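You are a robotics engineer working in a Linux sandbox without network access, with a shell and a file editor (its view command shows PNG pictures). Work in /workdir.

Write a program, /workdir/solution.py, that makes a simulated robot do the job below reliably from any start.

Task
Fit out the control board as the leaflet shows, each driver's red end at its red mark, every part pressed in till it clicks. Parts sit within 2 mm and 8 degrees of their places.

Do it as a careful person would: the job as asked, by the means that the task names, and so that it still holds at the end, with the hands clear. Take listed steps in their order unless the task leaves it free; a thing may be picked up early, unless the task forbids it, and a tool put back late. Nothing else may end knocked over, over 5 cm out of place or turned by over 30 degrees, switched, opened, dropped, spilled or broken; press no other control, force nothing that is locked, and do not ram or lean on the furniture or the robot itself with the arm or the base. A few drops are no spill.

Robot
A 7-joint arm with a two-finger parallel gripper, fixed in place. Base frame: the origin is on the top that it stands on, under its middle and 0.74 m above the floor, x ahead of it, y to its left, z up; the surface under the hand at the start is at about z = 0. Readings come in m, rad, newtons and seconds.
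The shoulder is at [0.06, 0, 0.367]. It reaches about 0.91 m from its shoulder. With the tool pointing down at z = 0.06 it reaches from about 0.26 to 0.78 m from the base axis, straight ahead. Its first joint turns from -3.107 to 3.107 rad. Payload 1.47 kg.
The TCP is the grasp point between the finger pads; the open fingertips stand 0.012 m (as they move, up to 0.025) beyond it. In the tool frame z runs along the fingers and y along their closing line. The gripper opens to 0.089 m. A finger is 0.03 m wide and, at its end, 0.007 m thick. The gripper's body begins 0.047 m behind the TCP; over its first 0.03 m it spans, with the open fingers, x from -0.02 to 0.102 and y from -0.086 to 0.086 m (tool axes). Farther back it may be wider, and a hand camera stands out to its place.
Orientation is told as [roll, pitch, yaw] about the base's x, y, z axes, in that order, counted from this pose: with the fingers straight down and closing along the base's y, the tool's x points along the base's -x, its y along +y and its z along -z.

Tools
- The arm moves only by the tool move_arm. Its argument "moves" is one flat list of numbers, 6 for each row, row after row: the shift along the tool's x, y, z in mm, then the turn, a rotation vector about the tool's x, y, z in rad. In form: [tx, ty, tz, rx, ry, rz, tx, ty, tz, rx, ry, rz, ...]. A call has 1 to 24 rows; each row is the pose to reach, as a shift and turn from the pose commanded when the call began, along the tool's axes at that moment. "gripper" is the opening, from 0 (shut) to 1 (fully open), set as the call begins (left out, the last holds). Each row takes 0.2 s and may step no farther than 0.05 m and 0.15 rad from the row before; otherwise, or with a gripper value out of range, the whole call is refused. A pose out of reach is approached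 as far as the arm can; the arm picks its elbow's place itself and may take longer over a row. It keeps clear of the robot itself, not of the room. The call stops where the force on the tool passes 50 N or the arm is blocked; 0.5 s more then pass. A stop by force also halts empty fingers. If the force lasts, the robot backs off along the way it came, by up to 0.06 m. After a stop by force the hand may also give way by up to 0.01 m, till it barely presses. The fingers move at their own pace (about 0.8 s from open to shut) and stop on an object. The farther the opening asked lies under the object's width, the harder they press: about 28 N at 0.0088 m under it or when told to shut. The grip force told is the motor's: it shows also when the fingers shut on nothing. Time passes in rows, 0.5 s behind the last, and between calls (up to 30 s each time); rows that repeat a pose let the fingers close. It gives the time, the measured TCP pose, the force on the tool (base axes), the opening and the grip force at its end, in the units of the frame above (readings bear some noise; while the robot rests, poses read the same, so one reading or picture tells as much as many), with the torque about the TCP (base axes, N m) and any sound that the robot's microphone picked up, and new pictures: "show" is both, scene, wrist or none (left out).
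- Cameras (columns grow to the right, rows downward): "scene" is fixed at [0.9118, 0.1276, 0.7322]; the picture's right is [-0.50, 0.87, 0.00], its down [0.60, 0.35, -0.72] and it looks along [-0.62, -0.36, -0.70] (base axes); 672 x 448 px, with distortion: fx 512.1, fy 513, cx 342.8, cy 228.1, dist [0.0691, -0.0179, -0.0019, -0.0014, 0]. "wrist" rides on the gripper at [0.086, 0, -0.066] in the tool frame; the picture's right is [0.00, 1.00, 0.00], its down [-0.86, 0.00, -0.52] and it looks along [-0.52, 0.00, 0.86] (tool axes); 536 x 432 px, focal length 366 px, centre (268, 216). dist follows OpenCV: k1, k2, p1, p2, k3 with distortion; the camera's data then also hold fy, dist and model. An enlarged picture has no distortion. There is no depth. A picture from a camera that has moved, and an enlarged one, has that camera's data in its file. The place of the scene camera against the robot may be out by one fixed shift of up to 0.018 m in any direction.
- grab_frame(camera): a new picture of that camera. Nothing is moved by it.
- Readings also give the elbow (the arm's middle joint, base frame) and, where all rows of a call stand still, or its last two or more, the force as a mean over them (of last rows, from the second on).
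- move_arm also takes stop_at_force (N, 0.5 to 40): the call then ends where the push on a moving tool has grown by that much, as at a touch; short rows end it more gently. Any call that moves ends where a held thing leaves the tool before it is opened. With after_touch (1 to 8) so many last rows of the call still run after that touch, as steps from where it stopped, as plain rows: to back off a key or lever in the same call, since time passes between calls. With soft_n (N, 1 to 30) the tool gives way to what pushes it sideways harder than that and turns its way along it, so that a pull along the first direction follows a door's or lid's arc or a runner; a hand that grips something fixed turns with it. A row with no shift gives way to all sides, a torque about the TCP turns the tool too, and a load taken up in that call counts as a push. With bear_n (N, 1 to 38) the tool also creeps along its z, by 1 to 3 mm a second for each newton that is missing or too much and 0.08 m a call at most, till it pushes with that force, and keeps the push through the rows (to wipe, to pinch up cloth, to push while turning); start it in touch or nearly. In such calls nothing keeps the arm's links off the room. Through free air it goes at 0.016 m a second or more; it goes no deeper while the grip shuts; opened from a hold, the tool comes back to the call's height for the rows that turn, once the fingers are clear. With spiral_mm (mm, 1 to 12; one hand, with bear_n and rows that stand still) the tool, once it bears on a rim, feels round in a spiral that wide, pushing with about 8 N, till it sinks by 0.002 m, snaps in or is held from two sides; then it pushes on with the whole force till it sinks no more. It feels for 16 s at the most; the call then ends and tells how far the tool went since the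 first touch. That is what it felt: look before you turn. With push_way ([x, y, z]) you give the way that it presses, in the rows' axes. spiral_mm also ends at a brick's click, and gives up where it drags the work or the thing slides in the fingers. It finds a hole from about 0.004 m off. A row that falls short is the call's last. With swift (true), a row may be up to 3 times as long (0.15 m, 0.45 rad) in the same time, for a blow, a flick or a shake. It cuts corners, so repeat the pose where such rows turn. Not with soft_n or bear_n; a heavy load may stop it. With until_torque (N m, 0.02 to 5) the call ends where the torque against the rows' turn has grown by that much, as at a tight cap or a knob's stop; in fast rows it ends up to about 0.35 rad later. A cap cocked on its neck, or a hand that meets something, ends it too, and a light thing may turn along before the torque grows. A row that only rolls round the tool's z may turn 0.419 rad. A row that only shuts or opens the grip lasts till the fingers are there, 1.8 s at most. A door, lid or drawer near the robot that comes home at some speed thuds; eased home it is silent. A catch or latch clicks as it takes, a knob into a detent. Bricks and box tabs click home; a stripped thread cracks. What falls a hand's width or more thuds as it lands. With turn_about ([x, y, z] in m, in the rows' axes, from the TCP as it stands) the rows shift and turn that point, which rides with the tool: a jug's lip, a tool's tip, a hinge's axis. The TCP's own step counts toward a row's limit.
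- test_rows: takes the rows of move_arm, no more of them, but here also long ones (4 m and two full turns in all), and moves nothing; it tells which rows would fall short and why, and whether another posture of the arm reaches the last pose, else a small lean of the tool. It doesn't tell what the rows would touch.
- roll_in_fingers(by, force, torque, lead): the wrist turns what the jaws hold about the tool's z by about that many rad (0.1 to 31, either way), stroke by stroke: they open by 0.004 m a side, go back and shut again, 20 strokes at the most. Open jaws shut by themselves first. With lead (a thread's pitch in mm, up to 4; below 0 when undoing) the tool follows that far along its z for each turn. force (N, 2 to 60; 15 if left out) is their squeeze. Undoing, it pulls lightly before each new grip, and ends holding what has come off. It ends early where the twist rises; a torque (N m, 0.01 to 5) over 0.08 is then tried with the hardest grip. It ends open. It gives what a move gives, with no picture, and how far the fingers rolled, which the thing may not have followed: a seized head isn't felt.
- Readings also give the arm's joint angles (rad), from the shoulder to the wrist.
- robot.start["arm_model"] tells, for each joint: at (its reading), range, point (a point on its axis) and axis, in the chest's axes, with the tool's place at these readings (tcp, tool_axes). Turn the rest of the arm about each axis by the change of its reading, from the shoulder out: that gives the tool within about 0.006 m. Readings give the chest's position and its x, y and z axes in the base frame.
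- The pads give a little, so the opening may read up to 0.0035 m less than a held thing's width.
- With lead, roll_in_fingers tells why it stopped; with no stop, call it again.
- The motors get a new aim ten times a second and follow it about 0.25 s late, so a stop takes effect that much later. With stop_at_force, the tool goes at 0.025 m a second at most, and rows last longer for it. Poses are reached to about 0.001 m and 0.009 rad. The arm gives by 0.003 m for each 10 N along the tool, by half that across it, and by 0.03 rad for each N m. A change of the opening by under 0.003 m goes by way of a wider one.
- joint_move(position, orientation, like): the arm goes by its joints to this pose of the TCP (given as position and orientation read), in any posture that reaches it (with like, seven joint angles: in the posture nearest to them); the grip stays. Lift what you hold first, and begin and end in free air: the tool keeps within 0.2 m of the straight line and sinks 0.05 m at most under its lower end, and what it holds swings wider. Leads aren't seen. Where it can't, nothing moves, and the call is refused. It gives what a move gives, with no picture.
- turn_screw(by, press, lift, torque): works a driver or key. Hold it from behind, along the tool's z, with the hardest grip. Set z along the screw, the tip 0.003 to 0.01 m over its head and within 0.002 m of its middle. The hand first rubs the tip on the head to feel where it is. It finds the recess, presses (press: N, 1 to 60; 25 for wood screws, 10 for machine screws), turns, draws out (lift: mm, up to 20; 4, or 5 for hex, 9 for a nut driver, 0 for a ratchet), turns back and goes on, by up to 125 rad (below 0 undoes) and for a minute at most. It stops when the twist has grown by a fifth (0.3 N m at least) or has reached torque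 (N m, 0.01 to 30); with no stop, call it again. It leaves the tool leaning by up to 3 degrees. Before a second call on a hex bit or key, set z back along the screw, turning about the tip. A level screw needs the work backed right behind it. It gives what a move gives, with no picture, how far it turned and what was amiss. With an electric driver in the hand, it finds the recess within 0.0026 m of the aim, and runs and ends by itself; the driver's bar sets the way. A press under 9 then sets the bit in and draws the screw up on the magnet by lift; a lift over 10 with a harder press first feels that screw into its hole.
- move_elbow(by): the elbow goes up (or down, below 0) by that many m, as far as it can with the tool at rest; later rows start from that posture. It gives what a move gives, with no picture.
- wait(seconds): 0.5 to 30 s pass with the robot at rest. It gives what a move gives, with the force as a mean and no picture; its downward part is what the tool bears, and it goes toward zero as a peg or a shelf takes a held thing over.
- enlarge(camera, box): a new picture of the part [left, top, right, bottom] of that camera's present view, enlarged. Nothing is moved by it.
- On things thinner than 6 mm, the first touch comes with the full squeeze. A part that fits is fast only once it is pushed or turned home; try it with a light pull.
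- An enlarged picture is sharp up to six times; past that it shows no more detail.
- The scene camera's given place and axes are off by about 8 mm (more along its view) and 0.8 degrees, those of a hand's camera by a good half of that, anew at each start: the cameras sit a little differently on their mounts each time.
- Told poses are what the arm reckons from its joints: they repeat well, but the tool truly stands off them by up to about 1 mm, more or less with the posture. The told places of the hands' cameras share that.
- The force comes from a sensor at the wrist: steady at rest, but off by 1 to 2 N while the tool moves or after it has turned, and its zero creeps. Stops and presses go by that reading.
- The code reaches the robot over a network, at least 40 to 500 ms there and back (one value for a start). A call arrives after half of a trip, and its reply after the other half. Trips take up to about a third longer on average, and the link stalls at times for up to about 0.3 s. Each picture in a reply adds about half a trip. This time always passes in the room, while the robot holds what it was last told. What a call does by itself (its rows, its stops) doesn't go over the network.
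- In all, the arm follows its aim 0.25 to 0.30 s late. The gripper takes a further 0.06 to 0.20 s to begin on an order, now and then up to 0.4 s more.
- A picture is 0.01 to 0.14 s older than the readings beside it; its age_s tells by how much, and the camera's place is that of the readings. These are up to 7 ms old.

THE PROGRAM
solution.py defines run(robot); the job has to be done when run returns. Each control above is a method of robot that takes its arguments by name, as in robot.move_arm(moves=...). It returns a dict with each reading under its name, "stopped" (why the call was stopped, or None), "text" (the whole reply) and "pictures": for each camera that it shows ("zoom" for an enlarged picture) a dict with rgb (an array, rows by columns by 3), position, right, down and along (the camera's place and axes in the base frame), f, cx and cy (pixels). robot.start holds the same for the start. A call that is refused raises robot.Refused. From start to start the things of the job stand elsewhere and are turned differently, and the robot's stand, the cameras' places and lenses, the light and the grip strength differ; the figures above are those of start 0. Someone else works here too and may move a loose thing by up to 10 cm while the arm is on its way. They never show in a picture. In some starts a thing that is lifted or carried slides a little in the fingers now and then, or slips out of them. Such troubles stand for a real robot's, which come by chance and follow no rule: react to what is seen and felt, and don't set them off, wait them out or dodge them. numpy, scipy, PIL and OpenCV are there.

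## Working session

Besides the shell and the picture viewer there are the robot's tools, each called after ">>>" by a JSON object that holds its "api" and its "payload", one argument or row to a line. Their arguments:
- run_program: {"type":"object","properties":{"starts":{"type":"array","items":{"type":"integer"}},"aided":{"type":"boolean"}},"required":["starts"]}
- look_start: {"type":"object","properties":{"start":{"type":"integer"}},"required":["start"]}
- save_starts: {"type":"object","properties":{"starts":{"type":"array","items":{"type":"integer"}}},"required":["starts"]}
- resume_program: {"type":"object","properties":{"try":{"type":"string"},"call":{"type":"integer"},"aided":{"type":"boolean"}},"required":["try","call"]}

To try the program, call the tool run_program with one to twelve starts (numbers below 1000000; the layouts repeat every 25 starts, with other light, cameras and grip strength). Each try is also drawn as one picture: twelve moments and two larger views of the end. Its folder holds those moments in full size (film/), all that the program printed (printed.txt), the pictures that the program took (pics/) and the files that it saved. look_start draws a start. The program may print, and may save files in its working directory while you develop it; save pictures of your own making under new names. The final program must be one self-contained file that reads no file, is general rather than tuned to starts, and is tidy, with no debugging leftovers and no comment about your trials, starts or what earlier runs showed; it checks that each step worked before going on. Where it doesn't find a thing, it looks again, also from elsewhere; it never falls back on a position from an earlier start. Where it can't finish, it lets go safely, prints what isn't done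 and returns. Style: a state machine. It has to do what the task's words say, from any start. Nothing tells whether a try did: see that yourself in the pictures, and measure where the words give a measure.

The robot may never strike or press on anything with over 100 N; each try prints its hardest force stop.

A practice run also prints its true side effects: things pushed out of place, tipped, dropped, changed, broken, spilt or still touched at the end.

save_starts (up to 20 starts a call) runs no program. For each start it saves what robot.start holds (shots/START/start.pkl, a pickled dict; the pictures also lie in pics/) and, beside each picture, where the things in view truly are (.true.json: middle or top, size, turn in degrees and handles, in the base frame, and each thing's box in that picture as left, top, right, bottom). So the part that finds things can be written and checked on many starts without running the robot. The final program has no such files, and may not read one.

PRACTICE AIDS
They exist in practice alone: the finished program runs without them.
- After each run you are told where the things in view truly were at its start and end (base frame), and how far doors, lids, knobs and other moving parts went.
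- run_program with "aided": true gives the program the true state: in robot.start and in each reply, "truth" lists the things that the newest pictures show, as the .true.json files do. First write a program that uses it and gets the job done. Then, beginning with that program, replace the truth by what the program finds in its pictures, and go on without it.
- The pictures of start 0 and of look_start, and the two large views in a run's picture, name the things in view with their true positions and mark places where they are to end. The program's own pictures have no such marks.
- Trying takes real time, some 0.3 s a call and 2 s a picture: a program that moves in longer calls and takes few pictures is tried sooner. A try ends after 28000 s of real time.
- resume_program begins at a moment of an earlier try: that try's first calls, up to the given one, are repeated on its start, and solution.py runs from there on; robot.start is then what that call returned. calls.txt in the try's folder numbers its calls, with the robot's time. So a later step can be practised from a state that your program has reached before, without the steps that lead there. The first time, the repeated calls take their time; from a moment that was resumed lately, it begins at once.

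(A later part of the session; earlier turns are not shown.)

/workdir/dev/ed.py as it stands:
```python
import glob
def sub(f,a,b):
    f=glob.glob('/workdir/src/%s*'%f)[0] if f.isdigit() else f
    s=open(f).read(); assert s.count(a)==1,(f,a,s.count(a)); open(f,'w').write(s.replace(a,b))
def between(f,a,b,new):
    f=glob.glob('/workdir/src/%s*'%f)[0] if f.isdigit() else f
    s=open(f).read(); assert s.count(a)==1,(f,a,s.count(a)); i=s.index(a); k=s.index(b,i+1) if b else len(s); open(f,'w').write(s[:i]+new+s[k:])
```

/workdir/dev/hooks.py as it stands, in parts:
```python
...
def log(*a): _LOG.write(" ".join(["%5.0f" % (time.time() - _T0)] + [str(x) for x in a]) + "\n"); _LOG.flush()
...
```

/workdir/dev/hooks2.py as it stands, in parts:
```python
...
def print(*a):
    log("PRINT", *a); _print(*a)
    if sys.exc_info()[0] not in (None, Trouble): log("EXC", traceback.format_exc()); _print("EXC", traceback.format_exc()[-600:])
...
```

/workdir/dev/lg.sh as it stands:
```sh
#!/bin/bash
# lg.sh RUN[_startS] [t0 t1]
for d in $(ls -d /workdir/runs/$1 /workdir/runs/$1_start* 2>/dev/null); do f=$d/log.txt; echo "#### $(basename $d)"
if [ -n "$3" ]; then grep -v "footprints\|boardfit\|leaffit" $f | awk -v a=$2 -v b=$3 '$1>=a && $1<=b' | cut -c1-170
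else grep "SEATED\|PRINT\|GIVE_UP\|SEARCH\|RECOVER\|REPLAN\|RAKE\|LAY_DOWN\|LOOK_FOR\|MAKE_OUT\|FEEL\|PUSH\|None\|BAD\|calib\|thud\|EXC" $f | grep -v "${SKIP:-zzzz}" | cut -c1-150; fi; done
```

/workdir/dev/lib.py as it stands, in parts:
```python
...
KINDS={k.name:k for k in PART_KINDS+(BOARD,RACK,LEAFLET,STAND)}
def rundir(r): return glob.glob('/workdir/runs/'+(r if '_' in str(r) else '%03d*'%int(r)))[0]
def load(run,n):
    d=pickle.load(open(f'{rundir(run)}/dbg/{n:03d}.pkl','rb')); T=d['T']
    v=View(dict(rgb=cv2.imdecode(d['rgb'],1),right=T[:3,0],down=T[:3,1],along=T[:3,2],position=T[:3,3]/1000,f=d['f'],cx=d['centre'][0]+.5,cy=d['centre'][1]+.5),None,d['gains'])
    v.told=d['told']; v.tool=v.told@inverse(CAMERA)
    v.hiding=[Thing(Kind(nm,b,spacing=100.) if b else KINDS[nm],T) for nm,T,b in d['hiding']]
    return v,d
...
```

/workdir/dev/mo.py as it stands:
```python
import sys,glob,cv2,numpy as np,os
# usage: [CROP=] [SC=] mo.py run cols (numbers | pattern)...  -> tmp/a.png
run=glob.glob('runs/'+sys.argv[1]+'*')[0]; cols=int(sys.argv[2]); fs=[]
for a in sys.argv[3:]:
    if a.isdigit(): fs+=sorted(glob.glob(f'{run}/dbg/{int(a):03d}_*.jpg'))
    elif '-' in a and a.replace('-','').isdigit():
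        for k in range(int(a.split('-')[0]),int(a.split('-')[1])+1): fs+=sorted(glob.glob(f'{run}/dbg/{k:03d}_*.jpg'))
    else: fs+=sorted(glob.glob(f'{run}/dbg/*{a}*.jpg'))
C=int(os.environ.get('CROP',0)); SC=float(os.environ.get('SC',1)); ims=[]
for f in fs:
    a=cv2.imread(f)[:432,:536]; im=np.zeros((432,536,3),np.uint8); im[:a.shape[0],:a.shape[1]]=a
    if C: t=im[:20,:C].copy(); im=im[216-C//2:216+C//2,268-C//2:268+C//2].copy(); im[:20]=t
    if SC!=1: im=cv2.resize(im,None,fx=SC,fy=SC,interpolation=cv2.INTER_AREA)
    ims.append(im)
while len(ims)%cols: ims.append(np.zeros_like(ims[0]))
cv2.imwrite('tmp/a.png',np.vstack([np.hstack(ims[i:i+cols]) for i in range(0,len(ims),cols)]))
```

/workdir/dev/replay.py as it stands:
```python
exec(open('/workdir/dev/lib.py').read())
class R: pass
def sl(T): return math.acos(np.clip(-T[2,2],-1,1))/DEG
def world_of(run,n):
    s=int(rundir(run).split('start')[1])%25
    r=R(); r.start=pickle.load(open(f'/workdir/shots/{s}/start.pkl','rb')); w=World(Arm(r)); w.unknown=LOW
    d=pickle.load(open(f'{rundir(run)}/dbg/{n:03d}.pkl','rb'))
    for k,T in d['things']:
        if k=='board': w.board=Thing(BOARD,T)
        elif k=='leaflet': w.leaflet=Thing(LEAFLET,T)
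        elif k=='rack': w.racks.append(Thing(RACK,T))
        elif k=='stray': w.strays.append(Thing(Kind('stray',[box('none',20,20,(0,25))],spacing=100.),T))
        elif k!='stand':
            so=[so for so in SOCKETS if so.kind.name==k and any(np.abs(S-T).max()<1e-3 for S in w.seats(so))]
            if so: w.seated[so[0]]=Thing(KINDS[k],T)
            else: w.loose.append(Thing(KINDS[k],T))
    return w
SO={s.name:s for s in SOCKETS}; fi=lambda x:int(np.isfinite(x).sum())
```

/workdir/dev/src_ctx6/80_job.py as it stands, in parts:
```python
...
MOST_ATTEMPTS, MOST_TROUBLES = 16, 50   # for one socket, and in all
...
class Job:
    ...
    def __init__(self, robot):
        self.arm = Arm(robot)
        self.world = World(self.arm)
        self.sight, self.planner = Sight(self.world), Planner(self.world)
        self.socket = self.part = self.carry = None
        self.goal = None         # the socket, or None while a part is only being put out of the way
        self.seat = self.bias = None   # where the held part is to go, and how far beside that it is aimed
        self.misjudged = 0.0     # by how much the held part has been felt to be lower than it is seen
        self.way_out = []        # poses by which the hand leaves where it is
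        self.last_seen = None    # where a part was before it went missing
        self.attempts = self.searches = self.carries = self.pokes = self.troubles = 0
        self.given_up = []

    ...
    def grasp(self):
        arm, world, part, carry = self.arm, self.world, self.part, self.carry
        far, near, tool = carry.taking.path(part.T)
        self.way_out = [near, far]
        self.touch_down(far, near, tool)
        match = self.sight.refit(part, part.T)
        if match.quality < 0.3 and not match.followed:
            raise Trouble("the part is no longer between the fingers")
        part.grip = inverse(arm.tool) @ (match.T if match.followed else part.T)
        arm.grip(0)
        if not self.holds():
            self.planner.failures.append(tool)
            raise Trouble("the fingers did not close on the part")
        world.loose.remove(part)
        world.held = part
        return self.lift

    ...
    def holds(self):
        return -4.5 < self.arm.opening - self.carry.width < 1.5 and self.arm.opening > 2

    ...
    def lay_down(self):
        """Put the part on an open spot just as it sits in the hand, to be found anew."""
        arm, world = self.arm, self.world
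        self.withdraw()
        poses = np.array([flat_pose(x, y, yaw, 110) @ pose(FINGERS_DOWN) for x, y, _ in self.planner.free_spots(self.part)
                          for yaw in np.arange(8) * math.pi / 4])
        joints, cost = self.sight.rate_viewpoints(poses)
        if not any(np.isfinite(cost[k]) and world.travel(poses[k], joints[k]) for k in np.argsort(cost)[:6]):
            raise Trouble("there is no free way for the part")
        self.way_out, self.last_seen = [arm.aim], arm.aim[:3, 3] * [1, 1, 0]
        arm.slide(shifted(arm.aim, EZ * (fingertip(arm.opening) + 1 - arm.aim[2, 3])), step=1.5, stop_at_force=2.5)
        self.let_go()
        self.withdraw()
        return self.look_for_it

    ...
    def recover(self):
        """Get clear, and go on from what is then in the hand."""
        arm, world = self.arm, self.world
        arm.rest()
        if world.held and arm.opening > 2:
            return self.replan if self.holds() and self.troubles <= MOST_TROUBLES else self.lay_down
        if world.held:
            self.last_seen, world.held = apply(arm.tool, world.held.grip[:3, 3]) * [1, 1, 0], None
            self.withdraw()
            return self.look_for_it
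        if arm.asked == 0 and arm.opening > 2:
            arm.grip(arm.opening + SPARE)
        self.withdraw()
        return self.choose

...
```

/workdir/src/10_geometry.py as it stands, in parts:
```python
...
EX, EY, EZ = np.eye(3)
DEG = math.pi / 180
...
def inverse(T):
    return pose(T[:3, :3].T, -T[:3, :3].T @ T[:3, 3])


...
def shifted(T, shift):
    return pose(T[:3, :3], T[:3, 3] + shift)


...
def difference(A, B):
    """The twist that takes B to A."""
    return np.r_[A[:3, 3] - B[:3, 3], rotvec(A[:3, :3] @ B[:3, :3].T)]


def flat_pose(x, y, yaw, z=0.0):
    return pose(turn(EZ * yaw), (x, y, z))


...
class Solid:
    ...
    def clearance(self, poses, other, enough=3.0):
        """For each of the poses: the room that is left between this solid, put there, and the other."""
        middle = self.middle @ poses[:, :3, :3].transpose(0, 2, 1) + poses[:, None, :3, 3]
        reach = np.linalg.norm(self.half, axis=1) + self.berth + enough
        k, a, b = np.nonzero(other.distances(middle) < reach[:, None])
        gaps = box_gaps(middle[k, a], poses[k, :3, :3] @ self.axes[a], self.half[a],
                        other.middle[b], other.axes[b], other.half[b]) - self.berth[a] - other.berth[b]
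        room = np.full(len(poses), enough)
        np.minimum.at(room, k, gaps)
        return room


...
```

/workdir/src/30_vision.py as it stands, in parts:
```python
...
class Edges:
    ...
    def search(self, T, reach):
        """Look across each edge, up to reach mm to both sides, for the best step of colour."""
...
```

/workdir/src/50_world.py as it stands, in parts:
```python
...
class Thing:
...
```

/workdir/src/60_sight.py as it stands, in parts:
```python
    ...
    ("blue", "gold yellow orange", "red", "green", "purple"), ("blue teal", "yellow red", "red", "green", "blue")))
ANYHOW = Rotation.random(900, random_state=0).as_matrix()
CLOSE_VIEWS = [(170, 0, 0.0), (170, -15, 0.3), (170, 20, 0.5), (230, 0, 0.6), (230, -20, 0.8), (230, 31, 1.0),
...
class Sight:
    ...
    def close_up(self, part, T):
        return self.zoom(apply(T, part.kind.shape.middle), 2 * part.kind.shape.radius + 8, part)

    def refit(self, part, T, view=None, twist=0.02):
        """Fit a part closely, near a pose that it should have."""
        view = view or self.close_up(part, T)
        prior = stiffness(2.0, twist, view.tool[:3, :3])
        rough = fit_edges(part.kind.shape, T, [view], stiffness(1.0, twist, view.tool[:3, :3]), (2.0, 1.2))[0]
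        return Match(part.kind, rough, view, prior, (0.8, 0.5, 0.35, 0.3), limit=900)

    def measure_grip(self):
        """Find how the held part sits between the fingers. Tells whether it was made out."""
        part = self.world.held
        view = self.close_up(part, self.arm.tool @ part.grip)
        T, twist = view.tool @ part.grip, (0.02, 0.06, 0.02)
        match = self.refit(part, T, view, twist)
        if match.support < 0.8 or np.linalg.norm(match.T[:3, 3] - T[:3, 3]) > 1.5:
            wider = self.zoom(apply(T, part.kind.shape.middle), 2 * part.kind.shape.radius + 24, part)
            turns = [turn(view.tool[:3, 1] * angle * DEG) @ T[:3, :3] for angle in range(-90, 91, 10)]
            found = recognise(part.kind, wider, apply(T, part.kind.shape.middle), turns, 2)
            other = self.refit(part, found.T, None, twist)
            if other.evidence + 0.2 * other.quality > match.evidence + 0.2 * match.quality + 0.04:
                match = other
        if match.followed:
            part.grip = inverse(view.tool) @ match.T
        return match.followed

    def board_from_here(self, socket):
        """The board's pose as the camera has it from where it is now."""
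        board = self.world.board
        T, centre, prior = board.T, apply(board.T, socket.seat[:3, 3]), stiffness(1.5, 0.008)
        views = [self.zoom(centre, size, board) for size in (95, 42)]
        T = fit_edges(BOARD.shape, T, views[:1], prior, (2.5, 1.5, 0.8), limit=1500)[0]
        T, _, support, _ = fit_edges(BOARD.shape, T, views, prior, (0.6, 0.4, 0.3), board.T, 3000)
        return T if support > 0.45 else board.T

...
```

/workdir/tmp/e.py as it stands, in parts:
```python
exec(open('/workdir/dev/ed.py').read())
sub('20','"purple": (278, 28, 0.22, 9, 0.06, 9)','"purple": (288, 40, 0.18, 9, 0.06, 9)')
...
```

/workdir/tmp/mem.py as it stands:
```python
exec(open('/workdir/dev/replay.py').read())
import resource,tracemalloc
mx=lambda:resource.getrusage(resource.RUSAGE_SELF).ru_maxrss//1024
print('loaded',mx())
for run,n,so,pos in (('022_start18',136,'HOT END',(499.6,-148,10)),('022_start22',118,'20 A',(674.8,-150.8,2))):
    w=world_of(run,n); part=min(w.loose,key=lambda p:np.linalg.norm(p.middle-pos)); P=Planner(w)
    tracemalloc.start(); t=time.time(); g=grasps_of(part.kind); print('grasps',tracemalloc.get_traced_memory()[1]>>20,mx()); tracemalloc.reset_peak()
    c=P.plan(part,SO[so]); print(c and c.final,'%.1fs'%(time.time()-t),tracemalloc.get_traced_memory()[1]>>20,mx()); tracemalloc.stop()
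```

```bash
cd /workdir; grep -v "footprints\|boardfit\|PRESS" runs/022_start10/log.txt | awk '/INSPECT RELAY/{f=1} f' | head -48 | cut -c1-170; echo; echo; grep -v "footprints\|boardfit\|PRESS" runs/022_start23/log.txt | grep -n "Trouble\|SEATED\|LAY_DOWN\|None\|RAKE" | cut -c1-120 | head -48
```

```text
 1209 == INSPECT RELAY t909
 1218   #205 id relay mid [558.6 -57.5  11.7] yaw 131 tilt 90 q 0.90 s 0.86 (free 0.90 0.86 low -3.0) FREE d 182 5.3s
 1218 #206 scan: loose 2 racks 4 strays 6
 1224   plan relay w13.1 slant 1>0 final False to [ 399. -264.   15.] grip [ 8.6  0.  18.8] 6.0s
 1224 == REACH RELAY t915
 1235   refit #207 q 0.85 s 0.79 [-0.46 0.79 1.17 | -1.6 -0.7 -0.0]
 1237   refit #208 q 0.87 s 0.83 [0.05 0.01 0.40 | 0.2 0.0 -0.2]
 1239    fingers 0.0 -> 13.2 F [-0.1 -0.1 -0.3]
 1242 == BRING RELAY t943
 1243   grip #209 q 0.86 s 0.83  change [-0.01 0.35 0.12 | -0.4 -0.0 -0.2] w 13.2 
 1252   grip #211 q 0.85 s 0.79  change [-0.31 0.08 0.33 | -0.5 -0.0 -0.7] w 12.8 
 1252 == SET_DOWN RELAY t951
 1257    ! t959 [ 399.6 -273.3   31.6] F [-0.2 -0.1  0.3] stopped in row 10: force
 1259 == INSPECT RELAY t962
 1265   #212 id relay mid [ 398.6 -269.3   14.1] yaw 74 tilt 90 q 0.81 s 0.71 (free 0.85 0.79 low -1.9) rest d 175 2.9s
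 1265 #213 scan: loose 2 racks 4 strays 6
 1266   plan relay w13.1 slant 68>23 final True to [ 537. -206.   18.] grip [-1.7  0.  37.2] 0.8s
 1266 == REACH RELAY t965
 1272   refit #214 q 0.90 s 0.88 [-0.11 -0.06 -1.11 | -0.1 0.1 0.1]
 1274   refit #215 q 0.67 s 0.84 [0.06 0.05 -0.38 | -0.4 -0.1 -0.1]
 1276    fingers 0.0 -> 12.8 F [-0.2  0.1  0.1]
 1279 == BRING RELAY t986
 1284   grip #217 q 0.88 s 0.79  change [-15.97 -1.36 4.64 | 5.7 -149.4 -4.0] w 12.8 
 1284 == REPLAN RELAY t986
 1286   plan relay w13.1 slant -1>38 final False to [ 405. -267.   15.] grip [-17.6  -0.8  42.6] 2.0s
 1286 == BRING RELAY t986
 1291   grip #219 q 0.88 s 0.79  change [-0.04 0.11 -0.12 | -0.0 -0.1 0.0] w 12.8 
 1294    swing False [-0.34  0.54 -0.05  2.05 -0.65  1.02  2.41] got [-1.11  0.54  0.14  1.32  0.49  2.07 -2.46] F [ 0.   0.1 -0.3]
 1304   grip #221 q 0.07 s 0.12 BAD change [0.00 0.00 0.00 | 0.0 0.0 0.0] w 12.8 
 1304 == LAY_DOWN RELAY t1003
 1304 PRINT Trouble: there is no free way for the part.
 1304 == RECOVER RELAY t1003
 1305 == REPLAN RELAY t1005
 1307   plan relay w13.1 slant -1>38 final False to [ 405. -267.   15.] grip [-17.6  -0.7  42.5] 2.0s
 1307 == BRING RELAY t1005
 1310   grip #223 q 0.00 s 0.00 BAD change [0.00 0.00 0.00 | 0.0 0.0 0.0] w 12.8 
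 1310 == LAY_DOWN RELAY t1005
 1310 PRINT Trouble: there is no free way for the part.
 1310 == RECOVER RELAY t1005
 1311 == REPLAN RELAY t1010
 1313   plan relay w13.1 slant -1>38 final False to [ 405. -267.   15.] grip [-17.6  -0.7  42.5] 2.4s
 1313 == BRING RELAY t1010
 1317   grip #225 q 0.00 s 0.00 BAD change [0.00 0.00 0.00 | 0.0 0.0 0.0] w 12.8 
 1317 == LAY_DOWN RELAY t1010
 1317 PRINT Trouble: there is no free way for the part.
 1317 == RECOVER RELAY t1010
 1318 == REPLAN RELAY t1015
 1320   plan relay w13.1 slant -1>38 final False to [ 405. -267.   15.] grip [-17.6  -0.7  42.5] 2.0s


50:  378 SEATED X pokes 0 carries 1 [0.05 -0.11 0.45 | 0.2 0.1 0.2] True
74:  421 SEATED Y pokes 0 carries 1 [-0.03 0.03 0.21 | -0.0 0.1 -0.3] True
98:  464 SEATED Z pokes 0 carries 1 [0.02 -0.04 0.37 | 0.1 0.0 0.0] True
122:  523 SEATED E0 pokes 0 carries 1 [-0.02 0.06 0.07 | 0.0 0.1 0.3] True
146:  577 SEATED E1 pokes 0 carries 1 [0.07 0.17 0.15 | 0.2 -0.2 0.1] True
184:  657 SEATED 20 A pokes 0 carries 2 [0.64 0.05 -0.07 | -0.5 0.5 -0.1] True
226:  768 SEATED 10 A pokes 0 carries 2 [0.25 -0.23 -0.03 | 0.3 -0.1 0.1] True
255:  842 SEATED HOT END pokes 0 carries 1 [0.12 -0.28 0.21 | -0.0 0.1 0.2] True
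263:  858 PRINT Trouble: the part is no longer between the fingers.
290:  943 SEATED FAN pokes 0 carries 1 [0.04 0.11 -0.09 | -0.1 -0.0 -0.1] True
311: 1003 SEATED 24 V IN pokes 0 carries 1 [-0.03 0.04 -0.04 | -0.3 0.4 0.3] True
332: 1060 SEATED RELAY pokes 0 carries 1 [0.02 -0.04 -0.30 | 0.1 -0.1 -0.1] True
406: 1287 == LAY_DOWN USB t990
407: 1289 PRINT Trouble: there is no free way for the part.
475: 1425 == LAY_DOWN USB t1131
476: 1427 PRINT Trouble: there is no free way for the part.
483: 1436 == LAY_DOWN USB t1137
484: 1436 PRINT Trouble: there is no free way for the part.
607: 1743 PRINT Trouble: the hand met something on its way.
622: 1775 == LAY_DOWN USB t1432
623: 1776 PRINT Trouble: there is no free way for the part.
633: 1794 == LAY_DOWN USB t1438
634: 1794 PRINT Trouble: there is no free way for the part.
641: 1811 == LAY_DOWN USB t1455
642: 1811 PRINT Trouble: there is no free way for the part.
651: 1830 PRINT Trouble: the hand met something on its way.
660: 1846 PRINT Trouble: the hand met something on its way.
669: 1860 PRINT Trouble: the hand met something on its way.
681: 1883 == LAY_DOWN USB t1521
682: 1883 PRINT Trouble: there is no free way for the part.
697: 1900 == LAY_DOWN USB t1524
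698: 1900 PRINT Trouble: there is no free way for the part.
701: 1901 == LAY_DOWN USB t1537
702: 1901 PRINT Trouble: there is no free way for the part.
705: 1902 == LAY_DOWN USB t1538
706: 1902 PRINT Trouble: there is no free way for the part.
709: 1902 == LAY_DOWN USB t1539
710: 1902 PRINT Trouble: there is no free way for the part.
713: 1903 == LAY_DOWN USB t1540
714: 1903 PRINT Trouble: there is no free way for the part.
717: 1903 == LAY_DOWN USB t1542
718: 1904 PRINT Trouble: there is no free way for the part.
721: 1904 == LAY_DOWN USB t1543
722: 1904 PRINT Trouble: there is no free way for the part.
725: 1905 == LAY_DOWN USB t1544
726: 1905 PRINT Trouble: there is no free way for the part.
729: 1905 == LAY_DOWN USB t1546
730: 1905 PRINT Trouble: there is no free way for the part.
```

```bash
cd /workdir; SC=0.5 python3 dev/mo.py 022_start10 5 212 214-222; grep -v "footprints\|boardfit\|PRESS" runs/022_start23/log.txt | sed -n 333,412p | cut -c1-160
```

```text
 1060 == INSPECT USB t833
 1065   #202 id stick mid [ 244.8 -272.4   26.8] yaw 94 tilt 0 q 0.73 s 0.85 (free 0.73 0.85 low 4.2) rest d 175 1.6s
 1065 #203 scan: loose 1 racks 4 strays 4
 1067   plan stick w8.8 slant 0>0 final True to [ 160. -478.   24.] grip [ 0.   0.  37.9] 1.6s
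 1067 == REACH USB t838
 1071   refit #204 q 0.90 s 0.93 [0.13 -0.02 0.20 | 0.8 -0.0 -0.3]
 1074   refit #205 q 0.58 s 0.91 [-0.37 -0.15 0.12 | 0.3 0.3 0.0]
 1077    fingers 0.0 -> 9.2 F [ 0.2  0.  -0.1]
 1081 == BRING USB t855
 1082   grip #206 q 0.54 s 0.91  change [-0.11 0.51 0.43 | 0.4 0.1 -0.0] w 9.2 
 1085   grip #207 q 0.55 s 0.83  change [-0.05 0.12 0.15 | 0.4 0.6 0.1] w 8.9 
 1090   #208 board here [-0.19 -0.03 -0.85 | 0.1 -0.3 -0.1]
 1091 == ALIGN USB t864
 1093   #209 board here [0.04 -0.03 -0.73 | 0.1 -0.3 -0.1]
 1100   grip #211 q 0.78 s 0.81  change [-9.92 0.56 9.47 | -3.4 -35.9 1.1] w 8.9 OFF [9.62 0.83 2.62 | 3.8 -36.0 -1.5]
 1100 == REPLAN USB t864
 1103   plan stick w8.8 slant -1>36 final True to [ 160. -478.   24.] grip [-10.1   0.5  47.4] 1.4s
 1103 == BRING USB t870
 1105   grip #212 q 0.81 s 0.82  change [-0.67 0.78 -0.61 | -0.2 -2.9 -0.6] w 8.9 
 1114   grip #214 q 0.72 s 0.68  change [7.95 -0.61 -7.91 | 2.2 9.0 -3.3] w 8.9 
 1114 == REPLAN USB t875
 1115   plan stick w8.8 slant -1>29 final True to [ 160. -478.   24.] grip [-2.8  0.6 38.9] 1.0s
 1115 == BRING USB t875
 1120   grip #216 q 0.68 s 0.63  change [0.23 -0.03 -0.45 | 0.1 0.6 -0.0] w 8.9 
 1131   grip #218 q 0.79 s 0.69  change [-1.18 0.31 0.80 | -87.7 9.5 156.8] w 8.9 
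 1131 == REPLAN USB t888
 1132   plan stick w8.8 slant -1>30 final True to [ 160. -478.   24.] grip [-3.7  0.9 39.2] 0.6s
 1132 == BRING USB t888
 1138   grip #220 q 0.79 s 0.66  change [0.13 -0.11 0.13 | 0.0 -0.1 -0.1] w 8.9 
 1144   grip #222 q 0.79 s 0.68  change [2.94 -0.15 -3.91 | -91.4 9.8 153.6] w 8.9 
 1144 == REPLAN USB t895
 1145   plan stick w8.8 slant -1>32 final True to [ 160. -478.   24.] grip [-0.7  0.7 35.5] 1.1s
 1145 == BRING USB t895
 1152   grip #224 q 0.78 s 0.66  change [0.37 -0.18 -0.25 | -0.1 1.9 -0.1] w 8.9 
 1159   grip #226 q 0.79 s 0.69  change [-3.10 0.25 3.80 | 88.9 -10.0 -155.3] w 8.9 
 1159 == REPLAN USB t902
 1160   plan stick w8.8 slant -1>30 final True to [ 160. -478.   24.] grip [-3.4  0.7 39. ] 1.4s
 1160 == BRING USB t902
 1167   grip #228 q 0.78 s 0.65  change [-0.04 0.03 0.09 | -0.1 -0.4 0.0] w 8.9 
 1173   grip #230 q 0.78 s 0.65  change [0.29 -0.13 -0.32 | 0.1 0.0 -0.1] w 8.9 
 1177   #231 board here [-0.15 -0.28 -0.36 | 0.1 0.0 -0.0]
 1178 == ALIGN USB t916
 1180   #232 board here [-0.17 -0.23 -0.20 | 0.1 0.0 -0.1]
 1186   grip #234 q 0.80 s 0.70  change [-0.77 0.19 1.19 | 0.2 0.9 -0.2] w 8.9 OFF [-0.18 -0.16 10.69 | 0.1 -1.1 0.2]
 1194 == FEEL USB t930
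 1204   grip #236 q 0.78 s 0.66  change [0.19 -0.02 -0.34 | -0.2 -0.2 0.3] w 8.9 OFF [-2.52 -0.74 5.57 | -0.1 -0.8 -0.2]
 1206   #237 board here [-0.06 -0.27 -0.34 | 0.0 0.1 -0.0]
 1209 == ALIGN USB t938
 1211   #238 board here [-0.08 -0.31 -0.25 | 0.1 0.0 -0.0]
 1216   grip #240 q 0.77 s 0.63  change [0.30 0.20 -0.38 | -0.4 -0.3 -0.1] w 8.9 OFF [0.54 1.44 11.78 | -0.2 0.1 0.2]
 1222   grip #242 q 0.76 s 0.61  change [0.21 0.01 -0.29 | 0.0 -0.2 -0.2] w 8.9 OFF [0.58 1.40 12.13 | -0.3 0.3 0.4]
 1228   grip #244 q 0.79 s 0.69  change [-0.08 -0.32 0.14 | 0.6 0.1 -0.1] w 8.9 OFF [0.56 0.72 10.94 | 0.7 0.0 0.3]
 1234   grip #246 q 0.81 s 0.74  change [-0.61 0.05 0.76 | 0.1 0.2 0.1] w 8.9 OFF [0.79 1.67 10.20 | 0.2 -0.6 0.3]
 1236 == FEEL USB t956
 1242   grip #248 q 0.83 s 0.79  change [-4.13 0.18 4.94 | -1.0 -1.5 1.6] w 8.9 OFF [-0.18 1.21 2.66 | -0.2 1.6 -1.6]
 1244   #249 board here [-0.02 -0.40 -0.58 | 0.1 0.1 -0.0]
 1246 == ALIGN USB t964
 1248   #250 board here [-0.13 -0.31 -0.16 | 0.0 0.1 -0.0]
 1252   grip #252 q 0.81 s 0.73  change [1.07 -0.05 -1.17 | 0.1 -0.7 -0.2] w 8.9 OFF [0.08 1.39 12.26 | -0.1 0.6 0.2]
 1252 == REPLAN USB t964
 1255   plan stick w8.8 slant -1>32 final True to [ 160. -478.   24.] grip [-7.   0.9 43.6] 1.3s
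 1255 == BRING USB t969
 1260   grip #254 q 0.77 s 0.69  change [0.20 0.11 -0.43 | -0.1 -0.5 -0.2] w 8.9 
 1271   grip #256 q 0.82 s 0.86  change [-4.86 -0.47 6.75 | 4.2 -4.5 -1.0] w 8.9 
 1271 == REPLAN USB t979
 1273   plan stick w8.8 slant -1>37 final True to [ 160. -478.   24.] grip [-11.6   0.5  49.9] 1.6s
 1273 == BRING USB t979
 1275   grip #257 q 0.82 s 0.86  change [0.63 -0.07 0.61 | 0.0 0.1 -0.0] w 8.9 
 1277   grip #258 q 0.80 s 0.83  change [-0.35 -0.74 -0.12 | 0.3 -1.2 0.3] w 8.9 
 1280   #259 board here [-0.07 0.26 -0.20 | 0.1 0.1 0.0]
 1282 == ALIGN USB t990
 1283   #260 board here [0.19 0.35 -0.27 | 0.1 0.1 0.0]
 1287   grip #262 q 0.66 s 0.49 BAD change [0.00 0.00 0.00 | 0.0 0.0 0.0] w 8.9 OFF [-0.24 -0.66 12.90 | -0.2 0.0 0.1]
 1287 == LAY_DOWN USB t990
 1289 PRINT Trouble: there is no free way for the part.
 1289 == RECOVER USB t994
 1290 == REPLAN USB t996
 1292   plan stick w8.8 slant -1>38 final True to [ 160. -478.   24.] grip [-11.3  -0.3  50.4] 2.1s
 1292 == BRING USB t996
 1298   grip #264 q 0.83 s 0.84  change [-5.29 0.92 7.41 | 107.2 -2.1 -138.9] w 8.9 
```

View /workdir/tmp/a.png

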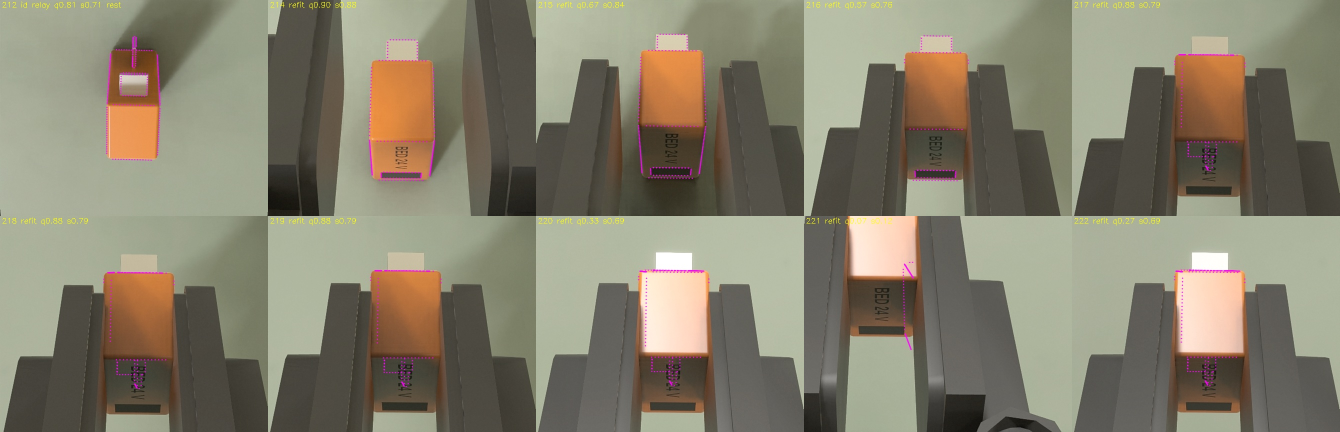

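```bash
cd /workdir; SC=0.5 python3 dev/mo.py 022_start23 5 205-214 218 236 248 256 261 262 264 
```

```text
(no output)
```

View /workdir/tmp/a.png

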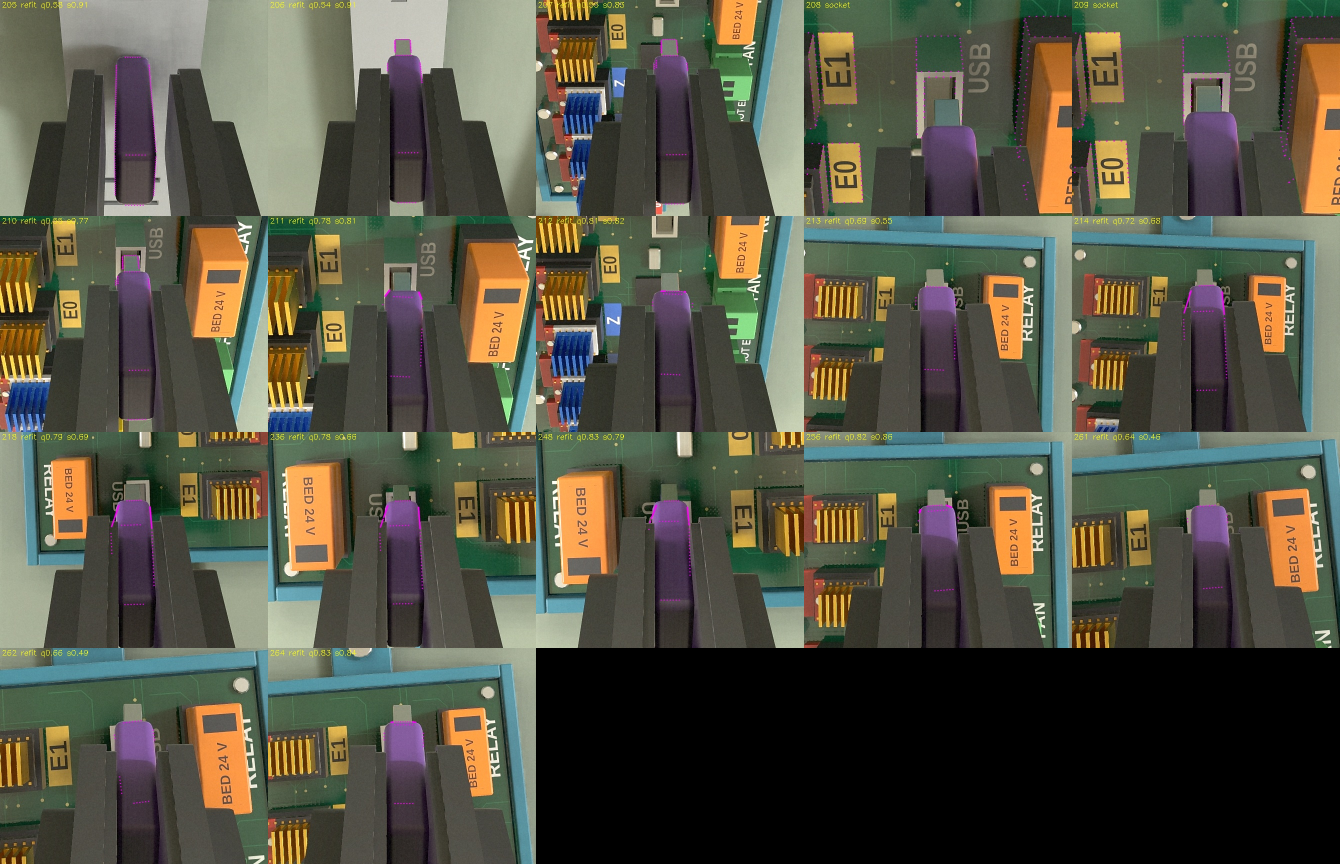

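```bash
cd /workdir; python3 - <<'E'
import glob,re,numpy as np
for f in sorted(glob.glob('runs/019*/log.txt')+glob.glob('runs/02[12]*/log.txt')+glob.glob('runs/018*/log.txt')):
    st='';first=False;out=[];n=0
    for l in open(f):
        m=re.search(r'== (\w+) (.*) t\d+',l)
        if m: st=m[1]; so=m[2]
        if 'fingers 0.0 ->' in l: first=True
        m=re.search(r'grip #(\d+) q (\S+) s (\S+) (BAD)? ?change \[(.*) \| (.*?)\]',l)
        if m:
            d=np.array(m[5].split(),float); a=np.array(m[6].split(),float); n+=1
            if np.linalg.norm(d)>1.9 or np.linalg.norm(a)>4.5 or m[4]: out.append(f"#{m[1]}{'*' if first else ''} {so} s{m[3]} {'BAD' if m[4] else '%.0f,%.0f,%.0f/%.0f'%(*d,a[1])}")
            first=False
    if out: print(f[5:-8],n,'; '.join(out[:9]))
E
```

```text
Traceback (most recent call last):
  File "<stdin>", line 10, in <module>
ValueError: could not convert string to float: '|'
```

```bash
cd /workdir; cat > dev/slides.py <<'E'
import glob,re,sys,numpy as np
for f in sorted(sum((glob.glob(f'runs/{a}*/log.txt') for a in sys.argv[1:]),[])):
    st='';first=False;out=[];n=0
    for l in open(f):
        m=re.search(r'== (\w+) (.*) t\d+',l)
        if m: st=m[1]; so=m[2]
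        if 'fingers 0.0 ->' in l: first=True
        m=re.search(r'grip #(\d+) q (\S+) s (\S+) (BAD)? ?change \[([^|]*) \| (.*?)\]',l)
        if m:
            d=np.array(m[5].split(),float); a=np.array(m[6].split(),float); n+=1
            if np.linalg.norm(d)>1.9 or np.linalg.norm(a)>4.5 or m[4]: out.append(f"#{m[1]}{'*' if first else ''} {so} s{m[3]} {'BAD' if m[4] else '%.0f,%.0f,%.0f/%.0f'%(*d,a[1])}")
            first=False
    if out: print(f[5:-8],n,'; '.join(out[:8]))
E
python3 dev/slides.py 018 019 021 022; SKIP="pokes 0" dev/lg.sh 022_start17; SKIP="pokes 0" dev/lg.sh 022_start24
```

```text
018_start8 22 #49 Y s0.88 0,0,2/0; #84* Y s0.50 BAD; #107 Y s0.84 -3,-0,-0/-14
019_start8 94 #63 Z s0.87 -0,-0,2/0; #122 20 A s0.78 -1,-0,-2/-30; #149 20 A s0.78 0,-0,-1/-5; #161 20 A s0.77 2,0,-2/0
021_start5 68 #112 Z s0.91 -1,-0,-0/-6
021_start7 57 #86 E1 s0.90 -0,0,2/-0; #152 FAN s0.82 0,-0,2/1
021_start9 66 #174 FAN s0.76 9,0,-6/128; #234* USB s0.66 0,0,-23/75
022_start10 89 #149 10 A s0.88 -0,-0,2/-1; #217* RELAY s0.79 -16,-1,5/-149; #221 RELAY s0.12 BAD; #223 RELAY s0.00 BAD; #225 RELAY s0.00 BAD; #227 RELAY s0.00 BAD; #229 RELAY s0.00 BAD; #231 RELAY s0.36 BAD
022_start13 57 #148* FAN s0.86 -2,0,5/1
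022_start17 75 #97* E1 s0.93 -6,1,-13/-144; #100 E1 s0.81 2,-0,-3/-0; #113 E1 s0.92 -0,0,1/6; #125 E1 s0.75 4,-0,-8/-11
022_start19 64 #122* 10 A s0.93 -2,0,2/1
022_start2 63 #192 24 V IN s0.68 1,-0,1/10; #194 24 V IN s0.53 BAD
022_start22 32 #81* Z s0.91 0,0,3/-0
022_start23 187 #211 USB s0.81 -10,1,9/-36; #214 USB s0.68 8,-1,-8/9; #218 USB s0.69 -1,0,1/10; #222 USB s0.68 3,-0,-4/10; #226 USB s0.69 -3,0,4/-10; #248 USB s0.79 -4,0,5/-2; #256 USB s0.86 -5,-0,7/-4; #262 USB s0.49 BAD
022_start24 64 #158* 24 V IN s0.72 -2,1,2/-0; #160 24 V IN s0.86 -4,1,5/6; #184 24 V IN s0.95 -0,0,3/0; #216 RELAY s0.95 0,-0,3/-0
022_start4 64 #205 USB s0.24 BAD
#### 022_start17
   37 calib True (270.2 -370.4 -1.0) yaw -89.9 tilt 0.1 [-1.02 -1.29 -3.29 -4.27 -6.03 -5.86]
  300 PRINT Trouble: the part is no longer between the fingers.
  300 == RECOVER X t104
  380 == REPLAN Y t174
  586 == REPLAN E1 t330
  604 == REPLAN E1 t340
  606   plan extruder driver None 1.7s
  613 PRINT Trouble: the hand met something on its way.
  613 == RECOVER E1 t349
  613 == REPLAN E1 t350
  617   plan extruder driver None 2.7s
  641 PRINT Trouble: the hand met something on its way.
  641 == RECOVER E1 t369
  642 == REPLAN E1 t370
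  645   plan extruder driver None 2.5s
  661 PRINT Trouble: the hand met something on its way.
  661 == RECOVER E1 t388
  662 == REPLAN E1 t389
  669   plan extruder driver None 6.5s
  702 == REPLAN E1 t405
  704   plan extruder driver None 2.0s
  720 PRINT Trouble: the hand met something on its way.
  720 == RECOVER E1 t422
  721 == REPLAN E1 t424
  724   plan extruder driver None 1.7s
  745 PRINT Trouble: the hand met something on its way.
  745 == RECOVER E1 t442
  746 == REPLAN E1 t443
  749   plan extruder driver None 1.7s
  763 PRINT Trouble: the hand met something on its way.
  763 == RECOVER E1 t457
  764 == REPLAN E1 t458
  769   plan extruder driver None 2.9s
  796 PRINT Trouble: the hand met something on its way.
  796 == RECOVER E1 t476
  797 == REPLAN E1 t478
  800   plan extruder driver None 2.0s
  808 == REPLAN E1 t479
  810   plan extruder driver None 2.3s
  812   plan extruder driver None 2.1s
  812 == LAY_DOWN E1 t479
  823 == LOOK_FOR_IT E1 t501
  993   plan red fuse None 2.1s
  993 == RAKE 10 A t643
 1133 == REPLAN HOT END t770
 1359 PRINT All parts are fitted.
#### 022_start24
   22 calib True (424.7 113.0 -0.6) yaw -134.9 tilt 0.1 [  0.41  -2.03 -11.06  -5.22   5.7   -0.46]
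  650 == REPLAN 10 A t543
  878 == REPLAN 24 V IN t760
  912 PRINT Trouble: the part is no longer between the fingers.
  912 == RECOVER 24 V IN t794
  918 == SEARCH 24 V IN t802
 1009 == REPLAN 24 V IN t882
 1029 == REPLAN 24 V IN t896
 1048 PRINT Trouble: the arm did not get through (the held thing left the tool; the commanded pose is now the measured one).
 1048 == RECOVER 24 V IN t913
 1048 == LOOK_FOR_IT 24 V IN t914
 1127 == REPLAN 24 V IN t969
 1310 PRINT All parts are fitted.
```

```bash
cd /workdir; cat > /tmp/mm.py <<'E'
import sys,glob,cv2,numpy as np,os
# mm.py cols run:n,n,n ...
cols=int(sys.argv[1]); ims=[]
for a in sys.argv[2:]:
    r,ns=a.split(':')
    for n in ns.split(','):
        f=glob.glob(f'/workdir/runs/{r}/dbg/{int(n):03d}_*.jpg')[0]; x=cv2.imread(f)[:432,:536]; im=np.zeros((432,536,3),np.uint8); im[:x.shape[0],:x.shape[1]]=x
        t=im[:20,:380].copy(); im=im[:,78:458].copy(); im[:20]=t; cv2.putText(im,r,(3,425),0,.6,(0,255,255),2); ims.append(cv2.resize(im,None,fx=.58,fy=.58,interpolation=cv2.INTER_AREA))
while len(ims)%cols: ims.append(0*ims[0])
cv2.imwrite('/workdir/tmp/a.png',np.vstack([np.hstack(ims[i:i+cols]) for i in range(0,len(ims),cols)]))
E
cp /tmp/mm.py dev/mm.py; python3 dev/mm.py 6 022_start17:95,96,97 019_start8:120,121,122 021_start9:232,233,234 022_start13:146,147,148 022_start2:190,191,192,193,194 022_start4:205 022_start24:156,157,158,159,160 018_start8:107
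```

```text
(no output)
```

View /workdir/tmp/a.png

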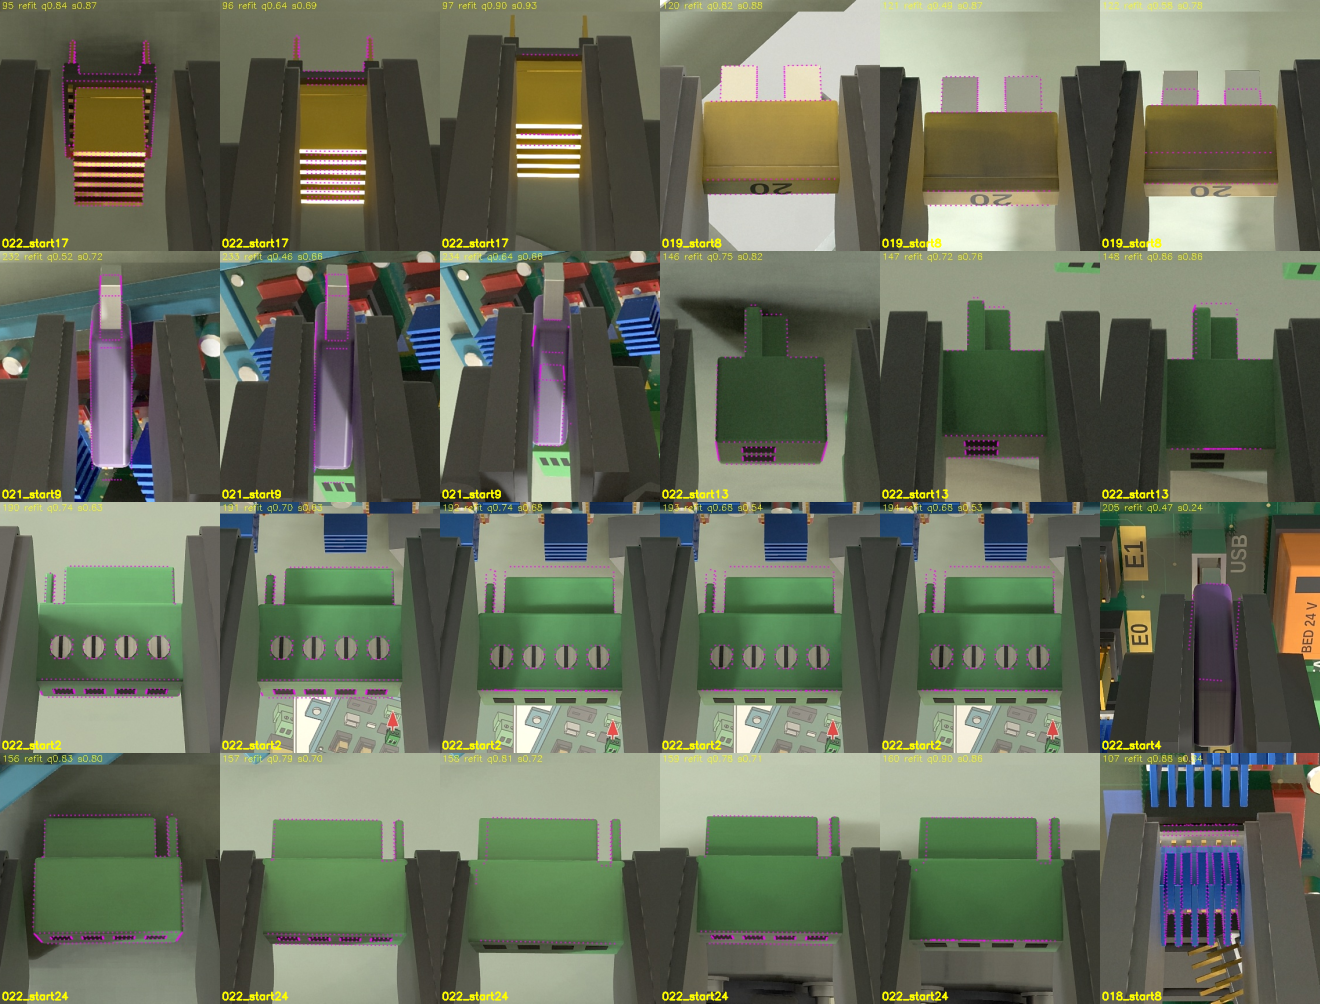

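```bash
cd /workdir; export OMP_NUM_THREADS=1 OPENBLAS_NUM_THREADS=1; python3 - <<'E'
exec(open('/workdir/dev/ed.py').read())
between('60','    def measure_grip(','    def board_from_here(','''    def measure_grip(self):
        """Find how the held part sits between the fingers; it may have slid down. Tells whether it was made out."""
        part = self.world.held
        view = self.close_up(part, self.arm.tool @ part.grip)
        T, closing = view.tool @ part.grip, view.tool[:3, 1]
        match = self.refit(part, T, view, PINCHED)
        for drop in (2.5, 5.0):
            if match.support < 0.8:
                slid = self.refit(part, shifted(T, drop * (closing * closing[2] - EZ)), view, PINCHED)
                match = slid if slid.evidence > match.evidence + 0.1 else match
        if match.support > 0.5:
            part.grip = inverse(view.tool) @ match.T
        return match.support > 0.5

''')
sub('60','ANYHOW = ','PINCHED = (0.02, 0.05, 0.02)   # how far a held part may turn about the tool\'s axes\nANYHOW = ')
sub('10','''        middle = self.middle @ poses[:, :3, :3]''','''        if len(poses) > 300:
            return np.concatenate([self.clearance(poses[k:k + 300], other, enough) for k in range(0, len(poses), 300)])
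        middle = self.middle @ poses[:, :3, :3]''')
sub('80','flat_pose(x, y, yaw, 110)','flat_pose(x, y, yaw, 150)')
sub('80','''        world.held = part
''','''        world.held, self.mishaps = part, 0
''')
sub('80','''        if world.held and arm.opening > 2:
            return self.replan if self.holds() and self.troubles <= MOST_TROUBLES else self.lay_down''','''        if world.held and arm.opening > 2:
            self.mishaps += 1
            return self.replan if self.holds() and self.mishaps == 1 else self.lay_down''')
sub('80','self.pokes = self.troubles = 0','self.pokes = self.mishaps = self.troubles = 0')
E
python3 tmp/mem.py
cat > dev/griptest.py <<'E'
exec(open('/workdir/dev/replay.py').read())
import re,collections
# replay measure_grip over logged sequences, carrying the grip on from the grasp
def seqs(run):
    out=[];prev=0;cur=None
    for l in open(rundir(run)+'/log.txt'):
        if 'fingers 0.0 ->' in l: cur=[]; out.append(cur)
        m=re.search(r'#(\d+)',l)
        if m:
            n=int(m[1])
            if ' grip #' in l and cur is not None: cur.append(prev+1)
            prev=n
    return [s for s in out if s]
for run in sys.argv[1:]:
    txt=[];S=Sight.__new__(Sight); S.world=R(); S.arm=R(); sup=[]
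    for s in seqs(run):
        part=None
        for n in s[:8]:
            v,d=load(run,n)
            if 'guess' not in d: continue
            if part is None: part=Thing(KINDS[d['kind']],None); part.grip=inverse(v.tool)@d['guess']; first='*'
            S.world.held=part; S.arm.tool=v.tool; S.close_up=lambda *a:v; g=part.grip; ms=[]
            S.refit=lambda *a,**k:(ms.append(Sight.refit(S,*a,**k)),ms[-1])[1]
            ok=S.measure_grip(); dd=difference(part.grip,g); sup.append(ms[0].support)
            chosen=[i for i,m in enumerate(ms) if np.allclose(inverse(v.tool)@m.T,part.grip)]
            if not ok or np.linalg.norm(dd[:3])>1.5 or np.linalg.norm(dd[3:])>3*DEG or ms[0].support<0.62 or chosen!=[0] and chosen[0]:
                txt.append(f"#{n}{first} {d['kind']} "+'/'.join('%.2f'%m.support for m in ms)+(' BAD' if not ok else ' %d:%.1f,%.1f,%.1f/%.0f'%(chosen[0],*dd[:3],dd[4]/DEG)))
            first=''
    print(run,len(sup),'; '.join(txt),flush=True)
E
(python3 dev/griptest.py 019_start8 021_start5 021_start7 021_start9 022_start10 022_start13 022_start17 021_start0 022_start14 022_start20 > tmp/g1.txt & python3 dev/griptest.py 022_start19 022_start2_ 022_start22 022_start23 022_start24 022_start4 021_start6 021_start16 022_start18 > tmp/g2.txt 2>&1; wait); cat tmp/g1.txt tmp/g2.txt
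```

```text
loaded 100
grasps 8 114
True 3.3s 59 170
grasps 6 170
False 6.8s 76 189
019_start8 73 #62 axis driver 0.88 0:0.3,-0.0,2.1/0; #121 yellow fuse 0.50/0.53/0.18 0:-0.1,0.1,0.8/1; #123 yellow fuse 0.52/0.32/0.17 0:-0.3,0.0,0.3/0; #124 yellow fuse 0.55/0.54/0.40 0:-0.1,-0.0,0.0/-0; #127 yellow fuse 0.52/0.54/0.22 0:-0.2,0.0,0.3/1; #128 yellow fuse 0.60/0.59/0.69 0:-0.1,-0.0,-0.3/0; #131 yellow fuse 0.48/0.59/0.48 BAD; #132 yellow fuse 0.37/0.52/0.52 1:-1.5,-0.1,1.8/1
021_start5 68 #109* axis driver 0.78/0.91 1:-1.2,0.3,0.0/-5
021_start7 57 #85 extruder driver 0.91 0:-0.0,0.0,1.9/-0; #151 narrow plug 0.77/0.80/0.43 0:0.4,-0.0,1.9/-0
021_start9 66 #233* stick 0.66/0.84 1:1.5,1.2,1.9/1
022_start10 67 #38 axis driver 0.88 0:0.1,0.1,1.9/-0; #53 axis driver 0.92 0:0.1,-0.0,1.6/0; #148 red fuse 0.91 0:-0.3,-0.1,2.0/-1
022_start13 57 
022_start17 63 #47 axis driver 0.89 0:0.1,-0.0,1.8/0; #99 extruder driver 0.94 0:0.2,0.0,-1.3/-4
021_start0 77 #239 stick 0.59/0.74/0.46 0:0.1,-0.3,-0.2/-0
022_start14 58 #154* wide plug 0.63/0.67/0.26 0:-1.2,-0.1,1.0/-1
022_start20 53 
022_start19 64 #121* red fuse 0.85 0:-1.3,0.3,1.0/-0
Traceback (most recent call last):
  File "/workdir/dev/griptest.py", line 16, in <module>
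    for s in seqs(run):
             ~~~~^^^^^
  File "/workdir/dev/griptest.py", line 6, in seqs
    for l in open(rundir(run)+'/log.txt'):
                  ~~~~~~^^^^^
  File "<string>", line 5, in rundir
IndexError: list index out of range
```

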